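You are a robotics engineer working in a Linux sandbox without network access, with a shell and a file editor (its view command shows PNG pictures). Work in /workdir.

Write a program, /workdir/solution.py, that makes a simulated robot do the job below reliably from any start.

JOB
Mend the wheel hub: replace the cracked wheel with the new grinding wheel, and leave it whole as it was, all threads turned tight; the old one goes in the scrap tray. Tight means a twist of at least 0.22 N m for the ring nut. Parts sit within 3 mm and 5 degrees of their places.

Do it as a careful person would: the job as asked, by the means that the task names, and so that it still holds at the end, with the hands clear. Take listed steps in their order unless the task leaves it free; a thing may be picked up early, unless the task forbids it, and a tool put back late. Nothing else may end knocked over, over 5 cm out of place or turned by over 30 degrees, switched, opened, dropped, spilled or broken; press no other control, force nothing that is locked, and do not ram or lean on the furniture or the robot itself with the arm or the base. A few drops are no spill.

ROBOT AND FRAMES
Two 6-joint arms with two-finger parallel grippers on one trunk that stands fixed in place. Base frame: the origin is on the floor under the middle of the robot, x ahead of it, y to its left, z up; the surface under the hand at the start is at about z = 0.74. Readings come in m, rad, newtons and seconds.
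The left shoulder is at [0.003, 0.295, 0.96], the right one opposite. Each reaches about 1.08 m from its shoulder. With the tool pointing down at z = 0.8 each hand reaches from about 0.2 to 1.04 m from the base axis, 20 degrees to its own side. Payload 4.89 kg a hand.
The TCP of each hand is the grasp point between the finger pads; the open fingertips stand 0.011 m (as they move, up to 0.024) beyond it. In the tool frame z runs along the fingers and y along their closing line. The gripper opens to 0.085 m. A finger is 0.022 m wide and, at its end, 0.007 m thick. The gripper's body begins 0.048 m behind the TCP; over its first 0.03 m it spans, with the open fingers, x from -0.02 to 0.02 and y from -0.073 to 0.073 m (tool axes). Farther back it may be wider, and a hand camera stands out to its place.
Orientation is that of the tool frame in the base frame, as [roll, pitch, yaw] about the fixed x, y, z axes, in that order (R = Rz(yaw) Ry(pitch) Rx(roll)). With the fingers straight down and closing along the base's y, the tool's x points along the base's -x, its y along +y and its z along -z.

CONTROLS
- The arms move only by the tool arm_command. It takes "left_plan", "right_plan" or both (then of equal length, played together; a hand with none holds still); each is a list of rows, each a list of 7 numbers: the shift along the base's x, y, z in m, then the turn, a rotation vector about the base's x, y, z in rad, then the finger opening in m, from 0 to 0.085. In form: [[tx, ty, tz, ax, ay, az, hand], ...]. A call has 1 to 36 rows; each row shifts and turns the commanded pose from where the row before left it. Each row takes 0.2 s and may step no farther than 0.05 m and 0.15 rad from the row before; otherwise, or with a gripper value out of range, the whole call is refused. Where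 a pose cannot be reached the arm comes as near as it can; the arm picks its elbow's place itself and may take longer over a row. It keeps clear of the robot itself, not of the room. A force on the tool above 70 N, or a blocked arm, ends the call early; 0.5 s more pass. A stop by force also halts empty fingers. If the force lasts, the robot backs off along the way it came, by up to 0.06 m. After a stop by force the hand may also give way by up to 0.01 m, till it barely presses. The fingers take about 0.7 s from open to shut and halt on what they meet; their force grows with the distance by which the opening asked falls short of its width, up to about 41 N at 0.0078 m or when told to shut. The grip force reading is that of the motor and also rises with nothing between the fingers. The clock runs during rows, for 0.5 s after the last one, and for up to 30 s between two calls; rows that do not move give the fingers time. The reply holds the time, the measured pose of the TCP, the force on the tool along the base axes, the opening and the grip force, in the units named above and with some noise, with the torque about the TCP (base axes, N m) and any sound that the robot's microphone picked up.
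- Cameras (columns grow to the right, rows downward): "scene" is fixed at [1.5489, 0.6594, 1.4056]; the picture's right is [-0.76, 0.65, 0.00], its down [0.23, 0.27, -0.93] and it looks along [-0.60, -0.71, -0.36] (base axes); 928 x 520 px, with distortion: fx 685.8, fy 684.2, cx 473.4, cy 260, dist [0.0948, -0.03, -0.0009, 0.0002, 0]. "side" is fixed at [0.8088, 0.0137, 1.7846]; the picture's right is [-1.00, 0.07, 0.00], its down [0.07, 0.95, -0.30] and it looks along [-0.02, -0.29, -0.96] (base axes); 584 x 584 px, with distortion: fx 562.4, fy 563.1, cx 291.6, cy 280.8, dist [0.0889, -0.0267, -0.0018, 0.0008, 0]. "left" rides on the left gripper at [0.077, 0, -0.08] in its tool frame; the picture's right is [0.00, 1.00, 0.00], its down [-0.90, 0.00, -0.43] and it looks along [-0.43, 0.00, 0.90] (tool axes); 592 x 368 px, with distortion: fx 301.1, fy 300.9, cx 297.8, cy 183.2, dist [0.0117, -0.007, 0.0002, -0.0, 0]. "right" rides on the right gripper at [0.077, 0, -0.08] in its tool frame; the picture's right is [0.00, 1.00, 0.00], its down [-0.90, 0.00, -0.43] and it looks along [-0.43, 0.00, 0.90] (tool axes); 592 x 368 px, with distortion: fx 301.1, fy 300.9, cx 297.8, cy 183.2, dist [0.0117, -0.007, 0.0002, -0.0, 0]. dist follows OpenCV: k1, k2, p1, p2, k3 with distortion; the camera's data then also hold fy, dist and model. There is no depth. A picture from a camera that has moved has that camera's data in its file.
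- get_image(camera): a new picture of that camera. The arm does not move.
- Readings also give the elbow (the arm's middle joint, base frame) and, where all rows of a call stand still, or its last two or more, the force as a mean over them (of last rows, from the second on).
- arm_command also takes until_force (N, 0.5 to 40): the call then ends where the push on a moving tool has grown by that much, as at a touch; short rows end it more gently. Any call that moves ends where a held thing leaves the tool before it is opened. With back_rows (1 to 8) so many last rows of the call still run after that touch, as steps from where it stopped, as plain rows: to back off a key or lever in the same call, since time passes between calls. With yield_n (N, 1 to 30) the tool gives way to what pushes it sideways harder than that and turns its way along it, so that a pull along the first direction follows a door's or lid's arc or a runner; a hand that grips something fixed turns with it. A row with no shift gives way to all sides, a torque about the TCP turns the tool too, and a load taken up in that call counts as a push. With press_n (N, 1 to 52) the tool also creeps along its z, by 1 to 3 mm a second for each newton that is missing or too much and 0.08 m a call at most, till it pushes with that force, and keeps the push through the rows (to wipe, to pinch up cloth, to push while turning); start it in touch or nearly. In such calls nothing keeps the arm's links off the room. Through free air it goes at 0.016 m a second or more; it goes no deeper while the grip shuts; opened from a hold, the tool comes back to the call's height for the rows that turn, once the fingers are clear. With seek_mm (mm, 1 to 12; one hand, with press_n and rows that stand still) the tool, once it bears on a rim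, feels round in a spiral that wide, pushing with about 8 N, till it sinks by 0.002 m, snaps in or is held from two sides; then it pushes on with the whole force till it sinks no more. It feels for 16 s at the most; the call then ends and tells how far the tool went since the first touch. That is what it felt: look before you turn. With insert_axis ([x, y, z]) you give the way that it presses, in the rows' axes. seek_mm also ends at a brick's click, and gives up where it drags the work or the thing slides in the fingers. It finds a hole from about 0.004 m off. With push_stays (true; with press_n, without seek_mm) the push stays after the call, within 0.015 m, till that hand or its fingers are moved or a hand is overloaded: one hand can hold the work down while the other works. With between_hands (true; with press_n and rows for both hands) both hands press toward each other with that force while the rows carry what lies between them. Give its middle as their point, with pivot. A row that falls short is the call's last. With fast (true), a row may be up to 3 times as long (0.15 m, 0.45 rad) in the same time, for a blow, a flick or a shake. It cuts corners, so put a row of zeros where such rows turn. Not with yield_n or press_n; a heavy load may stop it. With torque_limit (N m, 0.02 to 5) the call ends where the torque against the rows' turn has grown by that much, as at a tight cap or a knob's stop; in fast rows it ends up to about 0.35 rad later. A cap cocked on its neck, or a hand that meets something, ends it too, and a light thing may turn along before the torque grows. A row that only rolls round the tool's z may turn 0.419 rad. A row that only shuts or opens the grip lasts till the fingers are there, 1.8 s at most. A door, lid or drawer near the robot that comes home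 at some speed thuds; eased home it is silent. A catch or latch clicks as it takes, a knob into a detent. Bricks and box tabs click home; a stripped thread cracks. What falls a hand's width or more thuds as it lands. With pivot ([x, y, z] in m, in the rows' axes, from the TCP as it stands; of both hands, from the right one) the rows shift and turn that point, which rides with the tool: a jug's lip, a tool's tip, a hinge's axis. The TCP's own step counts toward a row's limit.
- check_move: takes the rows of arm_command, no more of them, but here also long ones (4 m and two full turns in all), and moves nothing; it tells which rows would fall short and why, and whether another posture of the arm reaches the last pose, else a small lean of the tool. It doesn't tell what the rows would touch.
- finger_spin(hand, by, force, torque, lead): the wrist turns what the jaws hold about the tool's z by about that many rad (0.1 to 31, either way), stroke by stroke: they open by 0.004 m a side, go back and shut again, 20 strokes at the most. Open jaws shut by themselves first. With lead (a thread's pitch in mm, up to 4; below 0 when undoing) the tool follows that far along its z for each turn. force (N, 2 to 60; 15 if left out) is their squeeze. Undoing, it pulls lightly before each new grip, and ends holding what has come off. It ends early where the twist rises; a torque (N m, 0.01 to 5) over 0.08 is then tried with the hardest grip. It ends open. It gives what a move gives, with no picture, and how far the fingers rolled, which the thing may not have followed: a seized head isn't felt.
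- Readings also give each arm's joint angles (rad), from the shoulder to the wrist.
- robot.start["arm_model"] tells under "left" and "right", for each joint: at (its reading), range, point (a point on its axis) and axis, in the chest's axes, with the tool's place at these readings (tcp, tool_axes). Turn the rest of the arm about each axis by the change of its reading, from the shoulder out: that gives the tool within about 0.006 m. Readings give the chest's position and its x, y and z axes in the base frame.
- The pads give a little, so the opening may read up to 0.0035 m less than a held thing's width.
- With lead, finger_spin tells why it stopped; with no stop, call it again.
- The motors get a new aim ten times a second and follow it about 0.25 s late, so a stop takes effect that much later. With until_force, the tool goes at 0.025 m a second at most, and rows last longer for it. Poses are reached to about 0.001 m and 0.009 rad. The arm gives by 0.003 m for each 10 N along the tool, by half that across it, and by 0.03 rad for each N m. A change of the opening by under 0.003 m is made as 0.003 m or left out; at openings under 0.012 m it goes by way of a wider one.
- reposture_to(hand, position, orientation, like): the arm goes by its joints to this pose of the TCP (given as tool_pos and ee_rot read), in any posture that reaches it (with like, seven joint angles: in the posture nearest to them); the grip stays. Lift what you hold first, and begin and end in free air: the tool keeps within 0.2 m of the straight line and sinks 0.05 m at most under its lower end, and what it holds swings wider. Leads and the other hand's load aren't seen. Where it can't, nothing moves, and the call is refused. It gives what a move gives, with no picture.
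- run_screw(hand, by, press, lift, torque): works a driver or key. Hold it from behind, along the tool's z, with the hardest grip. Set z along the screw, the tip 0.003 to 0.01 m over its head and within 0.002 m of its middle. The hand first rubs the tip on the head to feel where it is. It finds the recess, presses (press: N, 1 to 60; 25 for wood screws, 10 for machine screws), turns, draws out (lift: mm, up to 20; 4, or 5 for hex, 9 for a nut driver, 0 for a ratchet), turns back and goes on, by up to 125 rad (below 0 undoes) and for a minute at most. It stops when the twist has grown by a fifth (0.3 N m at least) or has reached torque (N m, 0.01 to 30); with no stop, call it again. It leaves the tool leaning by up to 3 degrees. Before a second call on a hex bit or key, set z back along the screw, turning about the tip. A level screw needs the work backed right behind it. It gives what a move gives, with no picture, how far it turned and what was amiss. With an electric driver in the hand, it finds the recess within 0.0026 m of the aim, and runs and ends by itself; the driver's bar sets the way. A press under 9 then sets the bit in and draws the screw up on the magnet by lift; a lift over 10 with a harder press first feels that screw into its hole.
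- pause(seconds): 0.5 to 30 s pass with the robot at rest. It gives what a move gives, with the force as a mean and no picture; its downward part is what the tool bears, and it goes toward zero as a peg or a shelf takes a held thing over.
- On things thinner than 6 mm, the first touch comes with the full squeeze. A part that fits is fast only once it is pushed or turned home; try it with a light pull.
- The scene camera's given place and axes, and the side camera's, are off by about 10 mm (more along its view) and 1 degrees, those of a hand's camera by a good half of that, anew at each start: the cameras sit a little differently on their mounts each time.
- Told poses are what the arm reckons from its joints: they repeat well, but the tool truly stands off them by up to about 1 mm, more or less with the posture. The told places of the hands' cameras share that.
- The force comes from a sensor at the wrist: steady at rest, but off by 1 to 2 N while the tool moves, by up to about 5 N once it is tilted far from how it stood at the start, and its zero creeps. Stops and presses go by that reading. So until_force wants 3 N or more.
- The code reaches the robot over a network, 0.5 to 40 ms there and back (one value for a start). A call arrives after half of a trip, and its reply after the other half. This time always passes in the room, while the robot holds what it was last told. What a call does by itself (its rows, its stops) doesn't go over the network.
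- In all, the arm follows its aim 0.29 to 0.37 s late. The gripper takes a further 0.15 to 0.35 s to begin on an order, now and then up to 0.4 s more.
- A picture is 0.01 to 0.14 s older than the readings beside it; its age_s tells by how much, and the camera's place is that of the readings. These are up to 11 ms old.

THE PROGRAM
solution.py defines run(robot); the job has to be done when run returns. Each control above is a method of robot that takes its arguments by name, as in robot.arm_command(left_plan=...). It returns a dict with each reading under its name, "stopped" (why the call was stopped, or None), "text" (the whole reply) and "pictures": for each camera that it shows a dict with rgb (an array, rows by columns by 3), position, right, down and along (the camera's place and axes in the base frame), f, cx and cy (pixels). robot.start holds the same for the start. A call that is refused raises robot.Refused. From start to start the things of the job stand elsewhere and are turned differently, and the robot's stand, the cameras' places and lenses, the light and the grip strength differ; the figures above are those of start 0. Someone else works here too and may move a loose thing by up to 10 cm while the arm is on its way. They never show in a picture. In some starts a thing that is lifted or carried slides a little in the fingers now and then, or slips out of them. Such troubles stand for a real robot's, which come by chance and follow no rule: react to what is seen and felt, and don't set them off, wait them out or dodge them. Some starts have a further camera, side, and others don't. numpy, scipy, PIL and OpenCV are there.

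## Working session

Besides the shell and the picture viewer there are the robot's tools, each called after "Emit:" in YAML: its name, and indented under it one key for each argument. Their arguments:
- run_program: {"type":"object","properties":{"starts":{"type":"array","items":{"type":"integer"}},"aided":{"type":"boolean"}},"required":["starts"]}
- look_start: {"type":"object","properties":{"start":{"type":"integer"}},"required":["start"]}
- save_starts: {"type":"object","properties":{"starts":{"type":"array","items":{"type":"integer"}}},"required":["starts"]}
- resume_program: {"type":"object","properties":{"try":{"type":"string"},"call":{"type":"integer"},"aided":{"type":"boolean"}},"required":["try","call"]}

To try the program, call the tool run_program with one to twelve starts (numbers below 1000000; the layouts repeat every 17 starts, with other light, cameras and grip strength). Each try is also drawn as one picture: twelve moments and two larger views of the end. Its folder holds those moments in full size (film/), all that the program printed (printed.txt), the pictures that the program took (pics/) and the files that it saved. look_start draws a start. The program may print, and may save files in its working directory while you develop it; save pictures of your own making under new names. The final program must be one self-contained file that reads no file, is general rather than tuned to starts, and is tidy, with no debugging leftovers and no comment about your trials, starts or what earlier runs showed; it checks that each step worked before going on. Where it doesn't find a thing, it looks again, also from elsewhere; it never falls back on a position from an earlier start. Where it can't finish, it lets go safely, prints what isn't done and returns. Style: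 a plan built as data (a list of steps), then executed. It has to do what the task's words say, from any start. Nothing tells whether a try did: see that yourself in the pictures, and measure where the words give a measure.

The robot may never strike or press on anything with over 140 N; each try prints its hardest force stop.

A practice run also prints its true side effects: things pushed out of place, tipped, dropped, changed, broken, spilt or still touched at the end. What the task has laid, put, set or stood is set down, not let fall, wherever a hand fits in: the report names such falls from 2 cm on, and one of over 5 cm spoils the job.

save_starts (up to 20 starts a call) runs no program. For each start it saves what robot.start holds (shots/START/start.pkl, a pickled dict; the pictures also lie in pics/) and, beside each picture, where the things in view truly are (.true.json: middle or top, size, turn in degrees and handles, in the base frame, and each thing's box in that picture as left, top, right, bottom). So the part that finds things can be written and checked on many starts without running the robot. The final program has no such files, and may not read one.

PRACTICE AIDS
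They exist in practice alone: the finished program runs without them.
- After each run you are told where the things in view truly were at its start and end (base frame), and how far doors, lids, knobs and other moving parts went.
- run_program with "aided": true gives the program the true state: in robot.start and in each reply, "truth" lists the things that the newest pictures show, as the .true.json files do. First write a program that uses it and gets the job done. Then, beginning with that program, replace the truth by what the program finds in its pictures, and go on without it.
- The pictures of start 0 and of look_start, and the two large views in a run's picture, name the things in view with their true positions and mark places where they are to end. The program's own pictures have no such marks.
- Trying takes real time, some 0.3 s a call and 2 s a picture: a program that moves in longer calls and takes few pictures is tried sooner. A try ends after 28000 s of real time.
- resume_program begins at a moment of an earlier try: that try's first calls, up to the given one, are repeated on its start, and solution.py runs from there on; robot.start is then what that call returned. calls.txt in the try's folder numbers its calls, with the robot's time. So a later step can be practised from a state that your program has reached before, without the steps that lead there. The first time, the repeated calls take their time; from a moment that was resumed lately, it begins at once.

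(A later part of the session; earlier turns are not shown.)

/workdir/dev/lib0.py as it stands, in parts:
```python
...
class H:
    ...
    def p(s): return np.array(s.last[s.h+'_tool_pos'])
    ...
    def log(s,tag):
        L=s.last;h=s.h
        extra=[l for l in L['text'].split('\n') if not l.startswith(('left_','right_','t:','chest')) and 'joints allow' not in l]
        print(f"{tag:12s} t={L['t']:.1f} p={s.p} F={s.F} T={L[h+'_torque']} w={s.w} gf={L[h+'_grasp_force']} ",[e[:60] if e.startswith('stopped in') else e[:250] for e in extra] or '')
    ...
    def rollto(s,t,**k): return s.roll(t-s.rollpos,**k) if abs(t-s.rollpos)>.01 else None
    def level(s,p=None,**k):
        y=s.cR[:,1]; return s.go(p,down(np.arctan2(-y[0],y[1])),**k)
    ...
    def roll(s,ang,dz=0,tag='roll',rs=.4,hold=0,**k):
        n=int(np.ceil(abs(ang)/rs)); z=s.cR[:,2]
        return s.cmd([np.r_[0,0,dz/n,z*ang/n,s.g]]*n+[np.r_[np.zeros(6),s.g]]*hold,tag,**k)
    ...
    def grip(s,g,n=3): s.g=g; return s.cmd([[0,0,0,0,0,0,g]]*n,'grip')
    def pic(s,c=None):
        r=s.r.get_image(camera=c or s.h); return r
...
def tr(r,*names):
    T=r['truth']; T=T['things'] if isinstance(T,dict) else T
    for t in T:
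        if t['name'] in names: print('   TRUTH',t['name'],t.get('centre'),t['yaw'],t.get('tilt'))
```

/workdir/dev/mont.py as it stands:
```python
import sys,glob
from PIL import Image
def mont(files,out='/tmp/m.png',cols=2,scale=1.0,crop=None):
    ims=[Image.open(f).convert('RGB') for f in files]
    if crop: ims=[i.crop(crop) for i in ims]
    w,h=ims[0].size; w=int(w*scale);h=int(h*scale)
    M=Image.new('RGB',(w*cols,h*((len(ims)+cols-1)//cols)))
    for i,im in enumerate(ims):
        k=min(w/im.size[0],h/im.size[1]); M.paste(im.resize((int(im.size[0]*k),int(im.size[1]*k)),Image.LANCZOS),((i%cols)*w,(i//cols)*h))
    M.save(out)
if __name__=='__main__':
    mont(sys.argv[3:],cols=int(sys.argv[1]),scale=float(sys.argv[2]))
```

Emit:
run_program:
  starts: [13]
  aided: true

```text
start 13: the program ran to its end; ended at 197 s after 112 calls; force stops 0; side effects: hub nut is still touched; picture: runs/018_start13/film.png
truly, at the start (base frame, m): grinding wheel middle [1.09, -0.28, 0.807], turned -180.0 degrees; outer flange middle [0.85, -0.29, 0.834], turned -180.0 degrees; thrust washer middle [0.85, -0.29, 0.847], turned -180.0 degrees; ring nut middle [0.85, -0.29, 0.857], turned -180.0 degrees; nose cap middle [0.85, -0.29, 0.873], turned -180.0 degrees; cracked wheel middle [0.85, -0.29, 0.817], turned -180.0 degrees; hub tray top [0.6, -0.29, 0.744], turned -180.0 degrees; scrap tray middle [0.6, -0.29, 0.752], turned -180.0 degrees
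truly, at the end (base frame, m): grinding wheel middle [1.09, -0.28, 0.807], turned -180.0 degrees; outer flange middle [0.85, -0.29, 0.834], turned -180.0 degrees; thrust washer middle [0.85, -0.29, 0.847], turned -180.0 degrees; ring nut middle [0.85, -0.29, 0.859], turned 141.0 degrees; nose cap middle [0.44, -0.241, 0.748], turned -180.0 degrees; cracked wheel middle [0.85, -0.29, 0.817], turned -180.0 degrees; hub tray top [0.6, -0.29, 0.744], turned -180.0 degrees; leaflet middle [0.945, -0.488, 0.873], turned 178.0 degrees; scrap tray middle [0.6, -0.29, 0.752], turned -180.0 degrees
91   0.8831] F=[ 0.2 -0.3 -0.4] T=[0.03, 0.02, -0.01] w=0.0559 gf=0.0  
grip         t=152.6 p=[ 0.8501 -0.2908  0.8833] F=[ 0.6  0.  -0.6] T=[0.02, 0.07, 0.01] w=0.042 gf=40.8  
roll         t=156.1 p=[ 0.8501 -0.2912  0.8811] F=[ 2.2 -2.7 -0.4] T=[0.07, 0.02, 0.04] w=0.0417 gf=41.6  
   TRUTH ring nut [0.85, -0.29, 0.864] 23.0 0
grip         t=157.3 p=[ 0.8501 -0.2912  0.8812] F=[ 0.3 -0.5 -0.4] T=[0.09, 0.04, 0.01] w=0.0559 gf=0.1  
roll         t=160.9 p=[ 0.8501 -0.2911  0.8812] F=[ 0.2  0.  -0.3] T=[0.0, 0.02, 0.02] w=0.0559 gf=0.0  
go           t=161.7 p=[ 0.8501 -0.2912  0.8812] F=[ 0.6  0.  -0.3] T=[0.0, 0.08, 0.02] w=0.0559 gf=0.1  
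grip         t=163.8 p=[ 0.8503 -0.2908  0.8814] F=[0.8 0.  0.1] T=[0.06, 0.09, 0.0] w=0.0408 gf=42.0  
roll         t=167.2 p=[ 0.8501 -0.2913  0.8799] F=[ 1.3 -0.7  0.2] T=[0.0, 0.12, 0.05] w=0.0408 gf=41.7  
   TRUTH ring nut [0.85, -0.29, 0.862] 63.0 0
grip         t=168.4 p=[ 0.8501 -0.2913  0.8799] F=[ 0.8 -0.3 -0.1] T=[0.05, 0.12, 0.01] w=0.0559 gf=0.1  
roll         t=171.8 p=[ 0.8499 -0.2909  0.8802] F=[ 0.5 -0.2 -0.4] T=[0.04, 0.08, 0.02] w=0.0559 gf=0.1  
go           t=172.6 p=[ 0.85   -0.291   0.8802] F=[ 0.5 -0.5 -0.5] T=[0.08, 0.08, 0.01] w=0.0559 gf=0.0  
grip         t=174.7 p=[ 0.85   -0.2908  0.8803] F=[ 0.5 -0.3 -0.5] T=[0.08, 0.07, 0.02] w=0.0417 gf=41.2  
roll         t=178.1 p=[ 0.8501 -0.2912  0.8782] F=[ 1. -1.  0.] T=[0.07, 0.12, 0.06] w=0.0417 gf=41.0  
   TRUTH ring nut [0.85, -0.29, 0.86] 102.0 0
grip         t=179.3 p=[ 0.8501 -0.2912  0.8782] F=[ 1.1 -0.1 -0.2] T=[0.04, 0.17, 0.03] w=0.0556 gf=0.0  
roll         t=182.9 p=[ 0.8501 -0.2911  0.8785] F=[ 0.1 -0.5 -0.6] T=[0.08, 0.0, 0.0] w=0.0556 gf=0.1  
go           t=183.7 p=[ 0.8501 -0.2912  0.8786] F=[ 0.4 -0.4 -0.6] T=[0.07, 0.06, 0.01] w=0.0556 gf=0.1  
grip         t=185.8 p=[ 0.8501 -0.2907  0.879 ] F=[ 0.2 -0.2 -0.4] T=[0.05, 0.02, 0.01] w=0.042 gf=41.4  
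roll         t=189.2 p=[ 0.85   -0.2911  0.8771] F=[ 0.7 -0.8 -0.3] T=[0.05, 0.04, 0.07] w=0.042 gf=41.6  
   TRUTH ring nut [0.85, -0.29, 0.859] 141.0 0
grip         t=190.4 p=[ 0.85   -0.2912  0.8771] F=[ 0.  -0.2 -0.4] T=[0.05, -0.01, 0.01] w=0.0559 gf=0.0  
roll         t=194.0 p=[ 0.8498 -0.2908  0.8773] F=[-0.3 -0.1 -0.1] T=[0.02, -0.03, 0.02] w=0.0559 gf=0.0  
go           t=194.8 p=[ 0.8498 -0.2909  0.8773] F=[-0.2 -0.2 -0.6] T=[0.03, -0.02, 0.02] w=0.0559 gf=0.2  
grip         t=196.7 p=[ 0.8499 -0.2906  0.8774] F=[ 0.  -0.2 -0.8] T=[0.05, 0.0, 0.02] w=0.0411 gf=41.6
```

```bash
cd /workdir; grep -v '^go\|^grip' runs/018_start13/printed.txt | sed -n 10,52p | cut -c1-190; ls runs/018_start13/pics | grep png | head -12 | tr '\n' ' '; rm -f /tmp/m.png; python3 dev/mont.py 2 1 $(ls runs/018_start13/pics/*.png | grep -v 000_ | sed -n '1p;2p;5p;7p')
```

```text
break        t=47.3 p=[ 0.8501 -0.2912  0.8748] F=[ 0.8 -0.1 -0.1] T=[0.21, 0.15, -0.39] w=0.0411 gf=41.7  
break        t=48.8 p=[ 0.8501 -0.2913  0.8748] F=[ 0.2  0.7 -0.3] T=[-0.04, 0.03, -0.39] w=0.0411 gf=41.3  
break        t=50.2 p=[ 0.8501 -0.2913  0.8748] F=[ 0.8 -0.2  0.2] T=[0.21, 0.18, -0.38] w=0.0411 gf=41.3  
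break        t=51.6 p=[ 0.8501 -0.2913  0.8748] F=[1.1 0.1 0.6] T=[0.17, 0.2, -0.37] w=0.0411 gf=41.6  
roll         t=55.0 p=[ 0.8507 -0.2911  0.8764] F=[ 4.4 -0.8  0.8] T=[0.02, -0.01, -0.04] w=0.0408 gf=40.2  
roll         t=60.3 p=[ 0.8497 -0.2908  0.8754] F=[ 0.4 -0.1 -0.5] T=[0.01, 0.07, -0.02] w=0.0559 gf=0.1  
roll         t=66.3 p=[ 0.85   -0.2908  0.8775] F=[ 0.5 -0.5 -0.1] T=[-0.01, 0.08, -0.05] w=0.042 gf=40.8  
roll         t=71.0 p=[ 0.8499 -0.2908  0.877 ] F=[ 0.8  0.3 -0.2] T=[-0.04, 0.11, 0.01] w=0.0559 gf=0.1  
roll         t=77.5 p=[ 0.85   -0.2907  0.8789] F=[ 0.6 -0.6 -0.1] T=[0.04, 0.06, -0.04] w=0.0417 gf=41.2  
roll         t=82.1 p=[ 0.8499 -0.2908  0.8785] F=[ 0.2  0.2 -0.6] T=[-0.01, 0.05, 0.0] w=0.0559 gf=0.1  
roll         t=88.2 p=[ 0.85   -0.2907  0.8805] F=[ 0.2 -0.1 -0.6] T=[-0.01, -0.01, -0.05] w=0.0405 gf=41.1  
roll         t=92.8 p=[ 0.8501 -0.2907  0.88  ] F=[ 0.   0.2 -0.3] T=[-0.03, 0.01, 0.0] w=0.0559 gf=0.1  
roll         t=99.1 p=[ 0.8502 -0.2909  0.8818] F=[ 0.1 -0.8  0. ] T=[0.05, 0.0, -0.03] w=0.0417 gf=41.8  
roll         t=103.7 p=[ 0.8502 -0.291   0.8814] F=[ 0.2 -0.1 -0.5] T=[0.01, 0.06, 0.01] w=0.0559 gf=0.1  
roll         t=110.0 p=[ 0.85   -0.2908  0.8834] F=[ 0.9 -0.8  0. ] T=[0.01, 0.11, -0.03] w=0.042 gf=41.0  
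pull         t=111.3 p=[ 0.85   -0.2908  0.8834] F=[-0.2 -0.6 -1.8] T=[0.06, 0.07, 0.05] w=0.042 gf=41.6  ['stopped in row 4 (right hand): the force on the tool changed']
   TRUTH ring nut [0.85, -0.29, 0.868] -53.0 0
roll         t=116.0 p=[ 0.8502 -0.2909  0.8836] F=[-0.2 -0.2 -0.6] T=[0.04, -0.02, -0.01] w=0.0559 gf=0.0  
roll         t=122.2 p=[ 0.85   -0.291   0.8874] F=[0.7 0.  0.6] T=[-0.03, 0.04, -0.01] w=0.0408 gf=40.5  
pull         t=123.6 p=[ 0.8499 -0.2909  0.8925] F=[ 0.7  0.1 -1.7] T=[-0.01, 0.1, 0.02] w=0.0408 gf=41.0  
   TRUTH ring nut [0.85, -0.29, 0.875] -93.0 0
   TRUTH ring nut [0.85, -0.29, 0.905] -93.0 0
   TRUTH ring nut [0.85, -0.29, 0.869] -93.0 0
roll         t=132.8 p=[ 0.8501 -0.2911  0.8858] F=[ 2.3 -2.2  2.3] T=[0.05, 0.09, 0.06] w=0.0408 gf=40.5  
   TRUTH ring nut [0.85, -0.29, 0.868] -55.0 0
roll         t=138.6 p=[ 0.85   -0.2908  0.8847] F=[ 0.1  0.1 -0.4] T=[0.01, 0.03, 0.0] w=0.0559 gf=0.1  
roll         t=145.0 p=[ 0.8502 -0.2913  0.883 ] F=[ 2.6 -2.1 -0.4] T=[0.0, 0.07, 0.07] w=0.0417 gf=40.7  
   TRUTH ring nut [0.85, -0.29, 0.866] -16.0 0
roll         t=149.8 p=[ 0.8501 -0.291   0.8833] F=[ 0.5 -0.1 -0.3] T=[0.01, 0.05, 0.0] w=0.0559 gf=0.0  
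roll         t=156.1 p=[ 0.8501 -0.2912  0.8811] F=[ 2.2 -2.7 -0.4] T=[0.07, 0.02, 0.04] w=0.0417 gf=41.6  
   TRUTH ring nut [0.85, -0.29, 0.864] 23.0 0
roll         t=160.9 p=[ 0.8501 -0.2911  0.8812] F=[ 0.2  0.  -0.3] T=[0.0, 0.02, 0.02] w=0.0559 gf=0.0  
roll         t=167.2 p=[ 0.8501 -0.2913  0.8799] F=[ 1.3 -0.7  0.2] T=[0.0, 0.12, 0.05] w=0.0408 gf=41.7  
   TRUTH ring nut [0.85, -0.29, 0.862] 63.0 0
roll         t=171.8 p=[ 0.8499 -0.2909  0.8802] F=[ 0.5 -0.2 -0.4] T=[0.04, 0.08, 0.02] w=0.0559 gf=0.1  
roll         t=178.1 p=[ 0.8501 -0.2912  0.8782] F=[ 1. -1.  0.] T=[0.07, 0.12, 0.06] w=0.0417 gf=41.0  
   TRUTH ring nut [0.85, -0.29, 0.86] 102.0 0
roll         t=182.9 p=[ 0.8501 -0.2911  0.8785] F=[ 0.1 -0.5 -0.6] T=[0.08, 0.0, 0.0] w=0.0556 gf=0.1  
roll         t=189.2 p=[ 0.85   -0.2911  0.8771] F=[ 0.7 -0.8 -0.3] T=[0.05, 0.04, 0.07] w=0.042 gf=41.6  
   TRUTH ring nut [0.85, -0.29, 0.859] 141.0 0
roll         t=194.0 p=[ 0.8498 -0.2908  0.8773] F=[-0.3 -0.1 -0.1] T=[0.02, -0.03, 0.02] w=0.0559 gf=0.0  
000_left.png 000_right.png 000_scene.png 000_side.png 006_right.png 008_right.png 011_right.png 013_right.png 015_right.png 017_right.png 020_right.png 022_right.png 
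```

View /tmp/m.png

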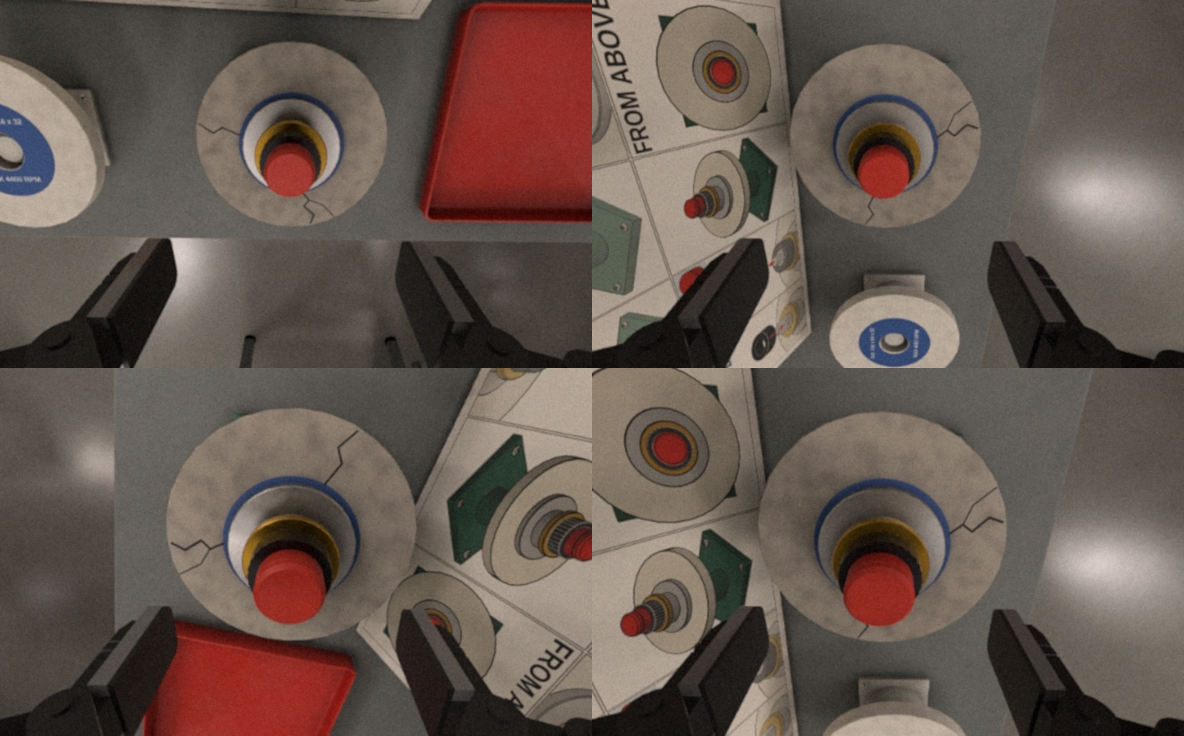

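```bash
cd /workdir/dev; cat > e12.py <<'E'
def run(robot):
    a=H(robot,'right'); a.g=0
    hub=np.array([.8503,-.291,0])
    a.cp=np.array([.8503,-.291,a.p[2]]); a.level(); print(a.rollpos)
    a.roll(4.0,dz=-.0013,torque_limit=.2); tr(a.pic(),'ring nut')
    a.grip(.056,1); a.rollto(-2.5); a.level(); a.grip(0,1)
    for i in range(26):
        a.roll(.15,dz=-.00005,rs=.05,hold=2,tag=f'{a.rollpos:.2f}'); 
        if i%4==0: tr(a.pic(),'ring nut')
    a.grip(.056,1)
E
cat lib0.py lib1.py e12.py > ../solution.py
```

```text
(no output)
```

Emit:
resume_program:
  try: "018_start13"
  call: 112
  aided: true

```text
start 13: the program ran to its end; ended at 251 s after 41 calls; force stops 0; side effects: none; picture: runs/019_start13/film.png
truly, at the start (base frame, m): grinding wheel middle [1.09, -0.28, 0.807], turned -180.0 degrees; outer flange middle [0.85, -0.29, 0.834], turned -180.0 degrees; thrust washer middle [0.85, -0.29, 0.847], turned -180.0 degrees; ring nut middle [0.85, -0.29, 0.857], turned -180.0 degrees; nose cap middle [0.85, -0.29, 0.873], turned -180.0 degrees; cracked wheel middle [0.85, -0.29, 0.817], turned -180.0 degrees; hub tray top [0.6, -0.29, 0.744], turned -180.0 degrees; scrap tray middle [0.6, -0.29, 0.752], turned -180.0 degrees
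truly, at the end (base frame, m): grinding wheel middle [1.09, -0.28, 0.807], turned -180.0 degrees; outer flange middle [0.85, -0.29, 0.834], turned -180.0 degrees; thrust washer middle [0.85, -0.29, 0.847], turned -180.0 degrees; ring nut middle [0.85, -0.29, 0.857], turned -94.0 degrees; nose cap middle [0.44, -0.241, 0.748], turned -180.0 degrees; cracked wheel middle [0.85, -0.29, 0.817], turned -180.0 degrees; hub tray top [0.6, -0.29, 0.744], turned -180.0 degrees; leaflet middle [0.945, -0.488, 0.873], turned 178.0 degrees; scrap tray middle [0.6, -0.29, 0.752], turned -180.0 degrees
=41.7  
-1.62        t=218.5 p=[ 0.8506 -0.2919  0.8759] F=[-0.2 -0.2  0. ] T=[0.0, 0.06, 0.41] w=0.042 gf=41.9  
-1.46        t=220.1 p=[ 0.8506 -0.2919  0.8761] F=[-3.  -1.5  0. ] T=[0.06, 0.01, 0.01] w=0.0411 gf=42.0  
-1.30        t=221.7 p=[ 0.8506 -0.2916  0.8761] F=[ 0.1  0.1 -0.2] T=[0.02, 0.01, 0.86] w=0.0411 gf=42.1  
   TRUTH ring nut [0.85, -0.29, 0.857] -94.0 0
-1.18        t=223.3 p=[ 0.8506 -0.2916  0.8759] F=[-1.8  1.4 -0.2] T=[0.03, 0.02, 0.51] w=0.042 gf=42.3  
-1.01        t=225.0 p=[ 0.8506 -0.2915  0.876 ] F=[-2.3  2.1 -0.3] T=[0.09, -0.03, 0.23] w=0.0417 gf=42.1  
-0.86        t=226.6 p=[ 0.8507 -0.2914  0.8761] F=[-1.1  2.  -0.6] T=[0.07, 0.19, 0.45] w=0.0405 gf=42.0  
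-0.72        t=228.2 p=[ 0.8508 -0.2911  0.8761] F=[-2.2  1.6 -0.4] T=[0.07, 0.07, 0.69] w=0.0417 gf=41.7  
   TRUTH ring nut [0.85, -0.29, 0.857] -94.0 0
-0.57        t=230.0 p=[ 0.8512 -0.2909  0.8761] F=[-0.4  2.7 -0.3] T=[0.1, 0.03, 0.38] w=0.042 gf=42.0  
-0.42        t=231.7 p=[ 0.8508 -0.291   0.8761] F=[-1.6  3.  -0.3] T=[0.1, 0.02, 0.05] w=0.0411 gf=42.3  
-0.25        t=233.3 p=[ 0.8509 -0.291   0.8761] F=[-2.3  1.3 -0.2] T=[0.22, 0.06, 0.85] w=0.0411 gf=41.8  
-0.13        t=234.9 p=[ 0.8511 -0.2911  0.876 ] F=[-2.1  2.6  0.2] T=[0.09, 0.05, 0.53] w=0.042 gf=42.0  
   TRUTH ring nut [0.85, -0.29, 0.857] -94.0 0
0.03         t=236.5 p=[ 0.8512 -0.291   0.876 ] F=[ 0.2  3.1 -0.5] T=[0.13, 0.05, 0.26] w=0.0417 gf=42.3  
0.19         t=238.1 p=[ 0.851  -0.2911  0.8761] F=[ 1.9  3.1 -0.3] T=[-0.02, 0.02, 0.51] w=0.0405 gf=41.7  
0.34         t=239.8 p=[ 0.851  -0.2912  0.876 ] F=[ 0.7 -0.4 -0.3] T=[0.02, 0.08, 0.61] w=0.0417 gf=42.9  
0.48         t=241.4 p=[ 0.851  -0.2912  0.8759] F=[-0.1 -0.7  0.3] T=[0.1, 0.0, 0.37] w=0.042 gf=41.8  
   TRUTH ring nut [0.85, -0.29, 0.857] -94.0 0
0.63         t=243.0 p=[ 0.851  -0.2913  0.8759] F=[ 0.2 -0.5 -0.3] T=[0.05, 0.06, 0.03] w=0.0411 gf=42.1  
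0.79         t=244.7 p=[ 0.8508 -0.2911  0.8759] F=[ 0.  -0.4  0.4] T=[0.01, 0.05, 0.89] w=0.0411 gf=41.8  
0.92         t=246.3 p=[ 0.8509 -0.2914  0.8758] F=[ 0.1 -0.8 -0.3] T=[0.06, 0.02, 0.54] w=0.042 gf=41.9  
1.08         t=247.9 p=[ 0.8508 -0.2914  0.8759] F=[ 0.  -0.4  0. ] T=[0.05, 0.04, 0.26] w=0.0417 gf=41.7  
   TRUTH ring nut [0.85, -0.29, 0.857] -94.0 0
1.24         t=249.5 p=[ 0.8507 -0.2913  0.876 ] F=[ 0.4 -0.4 -0.1] T=[0.1, 0.08, 0.51] w=0.0405 gf=41.7  
grip         t=251.3 p=[ 0.8507 -0.2913  0.876 ] F=[ 0.1 -0.3 -0.3] T=[0.06, 0.01, 0.01] w=0.0559 gf=0.2
```

```bash
cd /workdir; head -18 runs/019_start13/printed.txt | cut -c1-190; grep -c heard runs/019_start13/printed.txt
```

```text
go           t=197.5 p=[ 0.85   -0.2907  0.8775] F=[ 0.5 -0.2 -0.5] T=[-0.09, 0.04, -0.02] w=0.0411 gf=41.2  
-2.805
roll         t=200.4 p=[ 0.8511 -0.2917  0.8762] F=[ 0.5  0.3 -0.4] T=[0.01, -0.01, -0.28] w=0.0408 gf=39.6  ['stopped in row 10 (right hand): the torque grew by the amoun']
   TRUTH ring nut [0.85, -0.29, 0.857] -82.0 0
grip         t=201.6 p=[ 0.8511 -0.2917  0.8762] F=[ 0.   0.1 -0.5] T=[0.01, 0.0, 0.01] w=0.0559 gf=0.2  
roll         t=204.2 p=[ 0.851  -0.2918  0.8761] F=[ 0.2 -0.1 -0.2] T=[0.01, 0.03, -0.01] w=0.0559 gf=0.0  
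go           t=205.1 p=[ 0.851  -0.2917  0.8761] F=[ 0.1 -0.2 -0.2] T=[0.03, 0.03, 0.0] w=0.0559 gf=0.0  
grip         t=207.1 p=[ 0.8511 -0.2913  0.8763] F=[ 0.3  0.2 -0.5] T=[0.05, 0.03, 0.02] w=0.0405 gf=41.8  
-2.50        t=208.7 p=[ 0.8511 -0.2913  0.8763] F=[ 0.  -0.6 -0.4] T=[0.06, 0.04, 0.36] w=0.0405 gf=42.0  
   TRUTH ring nut [0.85, -0.29, 0.857] -90.0 0
-2.36        t=210.3 p=[ 0.851  -0.2913  0.8762] F=[ 0.3 -0.6 -0.4] T=[0.03, 0.09, 0.86] w=0.0411 gf=41.9  
-2.23        t=212.0 p=[ 0.8509 -0.2913  0.8761] F=[ 0.4 -0.8 -0.4] T=[0.08, 0.05, 0.57] w=0.042 gf=42.3  
-2.06        t=213.6 p=[ 0.8508 -0.2913  0.8761] F=[ 0.2 -0.5  0. ] T=[0.06, 0.05, 0.24] w=0.0417 gf=41.7  
-1.91        t=215.2 p=[ 0.8508 -0.2912  0.8761] F=[ 0.3 -0.5 -0.2] T=[0.07, 0.05, 0.48] w=0.0405 gf=41.5  
   TRUTH ring nut [0.85, -0.29, 0.857] -94.0 0
-1.76        t=216.8 p=[ 0.8508 -0.2919  0.876 ] F=[-0.4 -0.5 -1.1] T=[0.05, 0.09, 0.65] w=0.0417 gf=41.7  
-1.62        t=218.5 p=[ 0.8506 -0.2919  0.8759] F=[-0.2 -0.2  0. ] T=[0.0, 0.06, 0.41] w=0.042 gf=41.9  
-1.46        t=220.1 p=[ 0.8506 -0.2919  0.8761] F=[-3.  -1.5  0. ] T=[0.06, 0.01, 0.01] w=0.0411 gf=42.0  
0
```

```bash
cd /workdir; ls runs/016_start13/pics/*.png | xargs -n1 basename | tr '\n' ' '; rm -f /tmp/m.png; P=runs/016_start13/pics; python3 dev/mont.py 3 0.8 $P/254_right.png $P/259_right.png $P/264_right.png $P/266_right.png $P/272_right.png $P/274_right.png $P/279_right.png $P/284_right.png $P/287_right.png; cat $P/254_right.json; python3 -c "
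import pickle
d=pickle.load(open('shots/0/start.pkl','rb')); print(d.keys()); print({k:(v if k!='rgb' else v.shape) for k,v in d['pictures']['right'].items()})"
```

```text
254_right.png 259_right.png 261_right.png 264_right.png 266_right.png 272_right.png 274_right.png 277_right.png 279_right.png 284_right.png 287_right.png {"position": [0.2726, -0.3329, 0.9501], "right": [-0.0016, 1.0, 0.0026], "down": [0.9005, 0.0003, 0.435], "along": [0.435, 0.003, -0.9005], "f": 301.1, "cx": 297.8, "cy": 183.2, "fy": 300.9, "dist": [0.0117, -0.007, 0.0002, -0.0, 0], "model": "radial", "age_s": 0.018}dict_keys(['stopped', 'text', 't', 'left_tool_pos', 'left_ee_rot', 'left_contact_force', 'left_torque', 'left_width', 'left_grasp_force', 'left_joint angles', 'left_elbow', 'right_tool_pos', 'right_ee_rot', 'right_contact_force', 'right_torque', 'right_width', 'right_grasp_force', 'right_joint angles', 'right_elbow', 'chest position', 'chest axes', 'pictures', 'arm_model'])
{'position': array([ 0.4266, -0.3685,  1.2289]), 'right': array([ 1.e-03,  1.e+00, -7.e-04]), 'down': array([ 9.028e-01, -6.000e-04,  4.302e-01]), 'along': array([ 0.4302, -0.001 , -0.9028]), 'f': 301.1, 'cx': 297.8, 'cy': 183.2, 'fy': 300.9, 'dist': array([ 0.0117, -0.007 ,  0.0002, -0.    ,  0.    ]), 'model': 'radial', 'age_s': 0.034, 'rgb': (368, 592, 3)}
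```

View /tmp/m.png

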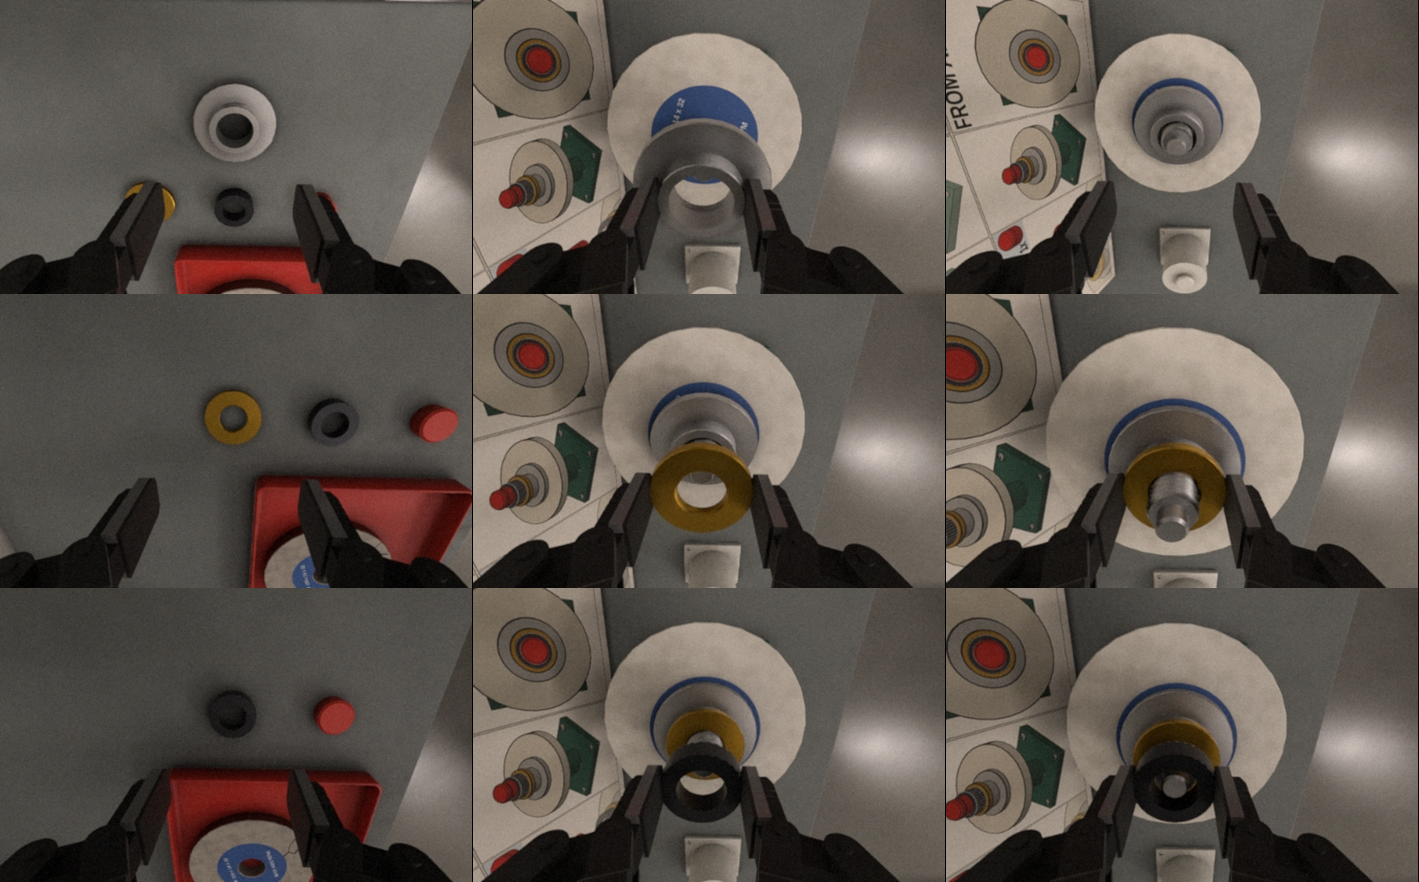

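```bash
mkdir -p /workdir/src; cd /workdir/src; cat > a_head.py <<'E'
"""Change the grinding wheel of the hub.

The cap, nut, washer and flange come off from above and wait on the bench.  The wheels are
wider than the gripper opens, so they are pinched at the rim with the fingers level.  Every
place is measured in the pictures, with the hand camera calibrated on the hub itself.
"""
from dataclasses import dataclass

import cv2
import numpy as np
from scipy.ndimage import map_coordinates
from scipy.optimize import least_squares
from scipy.spatial.transform import Rotation

BENCH = 0.74
UP = np.array([0.0, 0.0, 1.0])
PITCH = 0.002            # of the nut's thread
TWIST = 0.38             # N m that the nut is tightened to
TRAY_HALF, TRAY_FLOOR, TRAY_RIM = 0.105, BENCH + 0.004, BENCH + 0.025
STAND_TOP, STAND_RADIUS = BENCH + 0.060, 0.035
SPINDLE_TOP = BENCH + 0.137


@dataclass(frozen=True)
class Shape:
    """A round thing; lengths in m, heights from its underside."""
    solids: tuple        # (radius, bottom, top) of its cylinders
    rims: tuple          # (radius, height) of the circles that show as edges
    patches: tuple       # (colour, radius, height, share of that circle that must show it)


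@dataclass(frozen=True)
class Part:
    name: str
    shape: Shape
    seat: float          # height of its underside on the hub
    width: float         # where it is gripped
    tips: float          # height of the fingertips over its underside


WHEEL = Shape(((.075, 0, .014),), ((.075, .014), (.075, 0), (.0425, .014), (.016, .014)),
              (("blue", .021, .014, .6), ("blue", .038, .014, .6), ("plain", .050, .014, .6),
               ("plain", .066, .014, .6)))
WHEEL_SEAT = BENCH + 0.070
FLANGE = Part("flange", Shape(((.0375, 0, .006), (.022, .006, .020)),
                              ((.0375, .006), (.0375, 0), (.022, .020), (.016, .020)),
                              (("plain", .031, .006, .7), ("plain", .019, .020, .7))),
              BENCH + .084, .044, .009)
WASHER = Part("washer", Shape(((.026, 0, .006),), ((.026, .006), (.026, 0), (.0125, .006)),
                              (("gold", .019, .006, .7),)), BENCH + .104, .052, .0005)
NUT = Part("nut", Shape(((.021, 0, .014),), ((.021, .014), (.021, 0), (.012, .014)),
                        (("dark", .0165, .014, .7),)), BENCH + .110, .042, .002)
CAP = Part("cap", Shape(((.016, 0, .016),), ((.016, .015), (.016, 0)),
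                        (("red", .010, .016, .8),)), BENCH + .125, .032, .002)
HUB = Shape(((.075, 0, .014), (.0375, .014, .020), (.022, .020, .034), (.026, .034, .040),
             (.021, .040, .054), (.016, .055, .071)),
            ((.075, .014), (.0425, .014), (.026, .034), (.016, .070)),
            (("red", .008, .071, .8), ("blue", .040, .014, .2), ("plain", .052, .014, .6),
             ("plain", .066, .014, .6)))


class Trouble(Exception):
    """A step can't be done."""


def turn(vector):
    return Rotation.from_rotvec(vector).as_matrix()


def heading(angle):
    return np.array([np.cos(angle), np.sin(angle), 0.0])


def at(point, z):
    return np.array([point[0], point[1], z])


def apart(a, b):
    return float(np.hypot(a[0] - b[0], a[1] - b[1]))


def fingertip(opening):
    """How far the fingertips stand beyond the TCP."""
    return np.sqrt(.0575 ** 2 - (opening / 2 - .0055) ** 2) - .033


E
cat > b_vis.py <<'E'
# ---------------------------------------------------------------- seeing

class View:
    """A picture with its camera.  mount: shift and turn of a hand camera from its told pose."""

    def __init__(self, picture, mount=None, opening=None):
        self.told = np.array(picture["position"], float)
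        axes = np.array([picture[k] for k in ("right", "down", "along")], float)
        self.told_axes = Rotation.from_matrix(axes).as_matrix()
        self.focus = np.array([picture["f"], picture.get("fy", picture["f"])], float)
        self.centre = np.array([picture["cx"], picture["cy"]], float)
        self.dist = np.array(picture.get("dist", np.zeros(5)), float)
        self.remount(np.zeros(6) if mount is None else mount)
        rgb = np.asarray(picture["rgb"], np.float32)[..., :3]
        self.size = np.array(rgb.shape[1::-1])
        self.clear = self._clear_of_fingers(opening)
        soft = cv2.GaussianBlur(rgb, (0, 0), 0.9)
        self.colours = self._colours(soft)
        tone = np.log(soft + 0.4 * np.median(soft) + 5)
        self.dx = cv2.Sobel(tone, cv2.CV_32F, 1, 0, scale=1 / 8)
        self.dy = cv2.Sobel(tone, cv2.CV_32F, 0, 1, scale=1 / 8)
        self.grain = float(np.median(np.linalg.norm(self.dx, axis=2))) + 0.002
        self.soft = soft

    def remount(self, mount):
        self.place = self.told + self.told_axes.T @ mount[:3]
        self.axes = turn(mount[3:]) @ self.told_axes

    @staticmethod
    def _colours(soft):
        logs = np.log(soft + 6)
        warm, cool = logs[..., 0] - logs[..., 1], logs[..., 2] - logs[..., 1]
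        greyish = (abs(warm) < .4) & (abs(cool) < .5)
        if greyish.any():
            warm, cool = warm - np.median(warm[greyish]), cool - np.median(cool[greyish])
        bright = soft.max(axis=2)
        plain = (abs(warm) < .25) & (abs(cool) < .3)
        return {"red": (warm > .55) & (warm > -1.3 * cool),
                "gold": (cool < -.45) & (warm > .05) & (warm < -cool),
                "blue": cool - warm > .35,
                "plain": plain,
                "dark": (bright < .85 * np.median(bright)) & (abs(warm) < .4) & (abs(cool) < .4)}

    def _clear_of_fingers(self, opening):
        clear = np.ones(self.size[::-1], np.uint8)
        if opening is not None:
            tool_to_camera = np.array([[0, 1, 0], [-.903, 0, -.43], [-.43, 0, .903]])
            half, tip = opening / 2, fingertip(opening)
            pad = [(x, y, z) for x in (-.013, .013) for y, z in
                   ((half - .001, tip + .001), (half + .010, tip + .001),
                    (half - .001, tip - .04), (half + .018, tip - .04))]
            link = [(x, y, z) for x in (-.02, .02) for y, z in
                    ((half, tip - .038), (half + .032, tip - .042), (.01, -.055), (.075, -.06))]
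            for side in (-1, 1):
                for corners in (pad, link):
                    points = np.array(corners) * [1, side, 1] - [.077, 0, -.08]
                    points = self.axes @ self.told_axes.T @ (
                        tool_to_camera @ points.T - (self.told_axes @ (self.place - self.told))[:, None])
                    pixels = (points[:2] / points[2]).T * self.focus + self.centre
                    cv2.fillConvexPoly(clear, cv2.convexHull(pixels.astype(np.int32)), 0)
        return cv2.erode(clear, np.ones((5, 5), np.uint8), borderValue=0).astype(bool)

    def project(self, points):
        local = (points - self.place) @ self.axes.T
        flat = local[..., :2] / np.maximum(local[..., 2:], 1e-3)
        flat = np.clip(flat, -1.6, 1.6)
        x, y = flat[..., 0], flat[..., 1]
        k1, k2, p1, p2, k3 = self.dist
        r2 = np.minimum(x * x + y * y, 2.0)
        gain = 1 + r2 * (k1 + r2 * (k2 + r2 * k3))
        bent = np.stack([x * gain + 2 * p1 * x * y + p2 * (r2 + 2 * x * x),
                         y * gain + 2 * p2 * x * y + p1 * (r2 + 2 * y * y)], -1)
        return np.where(local[..., 2:] > .01, bent * self.focus + self.centre, -1e3)

    def index(self, pixels):
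        whole = np.clip(np.rint(pixels).astype(int), 0, self.size - 1)
        return whole[..., 1], whole[..., 0]

    def slope(self, pixels, normals):
        """How sharply the colour changes at these pixels along these directions."""
        where = [pixels[..., 1], pixels[..., 0]]
        total = 0
        for channel in range(3):
            dx, dy = (map_coordinates(d[..., channel], where, order=1, mode="nearest")
                      for d in (self.dx, self.dy))
            total = total + (dx * normals[..., 0] + dy * normals[..., 1]) ** 2
        return np.sqrt(total)


def circles(rims, count):
    """Points round these (radius, height) circles, and the way that each circle runs there."""
    angles = np.arange(count) * 2 * np.pi / count
    ring = np.c_[np.cos(angles), np.sin(angles), np.zeros(count)]
    points = np.concatenate([radius * ring + height * UP for radius, height in rims])
    return points, np.tile(np.cross(UP, ring), (len(rims), 1))


def unhidden(shape, points, eye):
    """Which points of a shape its own solids leave in sight; eye is counted from its foot."""
    ray = eye[..., None, :] - points
    rise = np.maximum(ray[..., 2], 1e-4)
    nearest = -(points[:, :2] * ray[..., :2]).sum(-1) / ((ray[..., :2] ** 2).sum(-1) + 1e-12)
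    seen = np.ones(ray.shape[:-1], bool)
    for radius, bottom, top in shape.solids:
        start = np.maximum(bottom - points[:, 2], 0) / rise
        part = np.clip(nearest, start, np.maximum((top - points[:, 2]) / rise, start))
        gap = np.linalg.norm(points[:, :2] + part[..., None] * ray[..., :2], axis=-1)
        seen &= (top <= points[:, 2] + .0015) | (gap > radius - .0002)
    return seen


def outline(view, shape, feet, count, lean=np.eye(3)):
    """The rims of a shape standing at feet: points, pixels, edge normals and which show."""
    points, runs = circles(shape.rims, count)
    world = feet[..., None, :] + points @ lean.T
    pixels = view.project(world)
    along = view.project(world + 1e-4 * runs @ lean.T) - pixels
    normals = along[..., ::-1] * [1, -1] / (np.linalg.norm(along, axis=-1, keepdims=True) + 1e-9)
    shown = unhidden(shape, points, (view.place - feet) @ lean) & view.clear[view.index(pixels)]
    return points, pixels, normals, shown


def colour_match(view, shape, feet):
    """0 to 1: how well the picture has the shape's colours if it stands at feet."""
    match = np.ones(len(feet))
    for colour, radius, height, share in shape.patches:
        live = np.flatnonzero(match > .3)
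        points, _ = circles([(radius, height)], 16)
        where = view.index(view.project(feet[live, None] + points))
        shown = view.clear[where]
        hits = (view.colours[colour][where] & shown).sum(1) / np.maximum(shown.sum(1), 10)
        match[live] *= np.minimum(hits / share, 1)
    return match


def edge_match(view, shape, feet):
    """0 to 1: how well the picture has the shape's edges if it stands at feet."""
    _, pixels, normals, shown = outline(view, shape, feet, 32)
    where = view.index(pixels)
    dx, dy = view.dx[where], view.dy[where]
    nx, ny = normals[..., :1], normals[..., 1:]
    across = np.linalg.norm(dx * nx + dy * ny, axis=-1)
    along = np.linalg.norm(dy * nx - dx * ny, axis=-1)
    strength = np.maximum(across - along, 0)
    strength = strength / (strength + 2.5 * view.grain)
    return (strength * shown).sum(1) / np.maximum(shown.sum(1), .4 * shown.shape[1])


def grid(middle, reach, step):
    ticks = np.arange(-reach, reach + step / 2, step)
    x, y = np.meshgrid(ticks, ticks)
    return np.asarray(middle) + np.c_[x.ravel(), y.ravel(), np.zeros(x.size)]


def search(view, shape, middle, reach, most=4):
    """The best places, as (score, foot), for a shape at the height of middle and around it."""
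    step = max(.002, reach / 150)
    feet = grid(middle, reach, step)
    colour = colour_match(view, shape, feet)
    feet, colour = feet[colour > .5], colour[colour > .5]
    if not len(feet):
        return []
    scores = colour * np.concatenate([edge_match(view, shape, feet[i:i + 2000])
                                      for i in range(0, len(feet), 2000)])
    found = []
    while len(found) < most and scores.max() > 0:
        near = grid(feet[scores.argmax()], step, step / 3)
        fine = colour_match(view, shape, near) * edge_match(view, shape, near)
        found.append((float(fine.max()), near[fine.argmax()]))
        scores[np.linalg.norm(feet - found[-1][1], axis=1) < .02] = 0
    return sorted(found, key=lambda item: -item[0])


def trace(view, shape, foot, lean, reach):
    """The picture's edges within reach pixels of the rims: points, edges, normals, share found."""
    points, pixels, normals, shown = outline(view, shape, foot, 72, lean)
    points, pixels, normals = points[shown], pixels[shown], normals[shown]
    shifts = np.arange(-reach - .5, reach + .6, .5)
    slope = view.slope(pixels[:, None] + shifts[:, None] * normals[:, None], normals[:, None])
    before, here, after = slope[:, :-2], slope[:, 1:-1], slope[:, 2:]
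    peaks = here * ((here >= before) & (here > after) & (here > 2.5 * view.grain))
    best = (peaks * np.exp(-.5 * (shifts[1:-1] / reach) ** 2)).argmax(1)
    rows = np.arange(len(best))
    found = peaks[rows, best] > 0
    wide = view.slope(pixels[:, None] + (shifts[1 + best, None] + [-1, 0, 1])[..., None]
                      * normals[:, None], normals[:, None])
    bend = np.minimum(wide[:, 0] - 2 * wide[:, 1] + wide[:, 2], -1e-9)
    shift = shifts[1 + best] + np.clip((wide[:, 0] - wide[:, 2]) / (2 * bend), -.5, .5)
    edges = pixels + shift[:, None] * normals
    share = (found & (abs(shift) < 1.5)).sum() / max(len(found), .3 * len(shown))
    return points[found], edges[found], normals[found], share


def fit(views, shape, foot, free, lean=0.0, mount=None, reaches=(5, 3, 2, 2)):
    """Lay a shape's rims on the edges of the views.

    free: how far the foot may be off in x, y and z; lean: how far the shape may lean.  With a
    mount, the hand camera's mount is fitted too.  Gives foot, lean, mount and the share of the
    rims that met an edge.
    """
    start = np.r_[foot, 0, 0, np.zeros(6)]
    spread = np.r_[free, lean, lean, np.array([.005] * 3 + [.01] * 3) * (mount is not None)]
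    loose = spread > 0
    state = np.r_[foot, 0, 0, np.zeros(6) if mount is None else mount]

    def unpack(values):
        state[loose] = start[loose] + values * spread[loose]
        if mount is not None:
            for view in views:
                view.remount(state[5:])
        return state[:3], turn([state[3], state[4], 0])

    def misses(values):
        place, tilt = unpack(values)
        errors = np.concatenate([((view.project(place + points @ tilt.T) - edges) * normals).sum(1)
                                 for view, (points, edges, normals, _) in zip(views, traces)])
        return np.r_[np.sign(errors) * np.sqrt(np.log1p((errors / .7) ** 2)), values]

    values = (state - start)[loose] / spread[loose]
    for reach in reaches:
        traces = [trace(view, shape, *unpack(values), reach) for view in views]
        values = least_squares(misses, values, max_nfev=15).x
    place, tilt = unpack(values)
    share = np.mean([trace(view, shape, place, tilt, 2)[3] for view in views])
    return place.copy(), state[3:5].copy(), state[5:].copy(), float(share)


E
cat > /workdir/dev/off.py <<'E'
import sys,json,glob,time,pickle,os
import numpy as np, cv2
from PIL import Image
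np.set_printoptions(precision=4,suppress=True,linewidth=200)
import types
S=types.ModuleType('S'); sys.modules['S']=S
exec(''.join(open(f).read() for f in sorted(glob.glob('/workdir/src/[a-e]_*.py'))),S.__dict__)
from S import *
def load(f):
    d=json.load(open(f[:-4]+'.json')); d['rgb']=np.array(Image.open(f).convert('RGB')); return d
def draw(v,shape,foot,lean=(0,0),sc=2,crop=None,img=None):
    im=img if img is not None else cv2.resize(np.clip(v.soft*1.3*(0.6+0.4*v.clear[...,None]),0,255).astype(np.uint8),None,fx=sc,fy=sc,interpolation=cv2.INTER_CUBIC)
    _,px,_,sh=outline(v,shape,np.array(foot),48,turn([*lean,0]))
    for p in px[sh]: cv2.circle(im,tuple(np.rint((p+.5)*sc-.5).astype(int)),1,(0,255,0),-1)
    if crop:
        c=px.mean(0)*sc; im=np.pad(im,((crop,crop),(crop,crop),(0,0)))[int(c[1])+crop//2:int(c[1])+crop//2+crop,int(c[0])+crop//2:int(c[0])+crop//2+crop]
    return np.ascontiguousarray(im)
def save(ims,cols):
    h=max(i.shape[0] for i in ims); w=max(i.shape[1] for i in ims); rows=-(-len(ims)//cols)
    M=np.zeros((rows*h,cols*w,3),np.uint8)
    for k,i in enumerate(ims): M[k//cols*h:k//cols*h+i.shape[0],k%cols*w:k%cols*w+i.shape[1]]=i
    Image.fromarray(M).save('/tmp/m.png')
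def truth(f):
    T=json.load(open(f)); T=T['things'] if isinstance(T,dict) else T
    return {t['name']:t for t in T}
E
cd /workdir/dev; cat > t1.py <<'E'
from off import *
for s in range(17):
    d=pickle.load(open(f'/workdir/shots/{s}/start.pkl','rb')); T=truth(f'/workdir/shots/{s}/pics/000_scene.true.json')
    hub=np.array(T['nose cap']['centre']); nw=np.array(T['grinding wheel']['centre']); out=[]
    t0=time.time()
    for cam,p in d['pictures'].items():
        v=View(p,opening=.085 if cam in('left','right') else None)
        r=search(v,HUB,[.75,0,WHEEL_SEAT],.6,2); out.append(cam[:2]+':'+','.join(f'{a:.2f}/{apart(b,hub)*1e3:.0f}' for a,b in r))
        r=search(v,WHEEL,[.75,0,STAND_TOP],.6,2); out.append('w '+','.join(f'{a:.2f}/{apart(b,nw)*1e3:.0f}' for a,b in r)+' |')
    print(s,hub[2],nw[2],' '.join(out),round(time.time()-t0,1))
E
python3 t1.py
```

```text
0 0.873 0.807 sc: w 0.88/15,0.33/20 | ri:0.51/7 w  | le: w  | si:0.86/7 w 0.88/7,0.23/10 | 5.1
1 0.873 0.807 sc:0.81/30,0.29/4 w 0.88/35,0.48/52 | ri: w 0.82/9 | le: w  | si:0.86/9 w 0.89/11,0.23/22 | 4.3
2 0.873 0.807 sc:0.76/6,0.31/218 w 0.81/10,0.25/29 | ri: w 0.84/5,0.36/22 | le: w  | si:0.89/21 w 0.90/24,0.25/35 | 4.1
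3 0.873 0.807 sc:0.74/31,0.23/28 w 0.80/25,0.26/44 | ri: w  | le:0.77/24 w 0.84/23,0.35/39 | si:0.88/5 w 0.90/7,0.23/506 | 3.3
4 0.873 0.807 sc:0.33/302,0.32/320 w 0.69/34,0.31/50 | ri: w  | le:0.71/15 w  | si:0.86/5 w 0.90/3,0.25/17 | 3.5
5 0.873 0.807 sc:0.46/12,0.23/18 w 0.70/19,0.26/28 | ri: w  | le: w  | si:0.90/1 w 0.91/1,0.32/707 | 4.0
6 0.873 0.807 sc:0.60/15,0.26/54 w 0.75/8,0.25/11 | ri: w  | le: w  | si:0.87/1 w 0.89/4,0.19/22 | 4.4
7 0.873 0.807 sc:0.82/10,0.29/46 w 0.86/13,0.34/13 | ri: w  | le: w  | si:0.88/10 w 0.91/13,0.29/609 | 4.3
8 0.873 0.807 sc:0.23/63 w 0.78/51,0.39/68 | ri: w  | le: w  | si: w 0.90/19,0.35/841 | 4.3
9 0.873 0.807 sc:0.28/289,0.27/67 w 0.60/38,0.27/55 | ri: w  | le: w  | si:0.86/12 w 0.90/14,0.22/6 | 4.4
10 0.873 0.807 sc:0.83/16,0.23/30 w 0.85/11,0.21/20 | ri:0.58/8 w  | le: w  | si: w 0.91/11,0.27/30 | 4.2
11 0.873 0.807 sc:0.25/205,0.24/88 w 0.35/35,0.34/52 | ri: w 0.88/4,0.49/20 | le: w  | si:0.89/20 w 0.92/20,0.21/9 | 4.1
12 0.873 0.807 sc:0.80/41,0.32/10 w 0.84/33,0.29/43 | ri:0.80/2 w 0.85/3,0.43/18 | le: w  | si:0.91/15 w 0.92/17,0.23/18 | 4.1
13 0.873 0.807 sc:0.84/11,0.33/236 w 0.90/8,0.29/20 | ri: w  | le: w  | si: w 0.92/9,0.28/20 | 3.8
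14 0.873 0.807 sc: w 0.77/26,0.36/41 | ri: w  | le: w 0.86/16,0.41/3 | si:0.85/19 w 0.89/20,0.26/774 | 3.9
15 0.873 0.807 sc:0.79/16,0.28/17 w 0.85/11,0.31/28 | ri: w  | le:0.83/5 w 0.88/10,0.31/23 | si:0.87/5 w 0.91/6,0.20/18 | 3.9
16 0.873 0.807 sc:0.17/341 w 0.57/40,0.43/25 | ri:0.80/12,0.23/35 w  | le: w  | si:0.83/3 w 0.91/8,0.23/24 | 4.8
```

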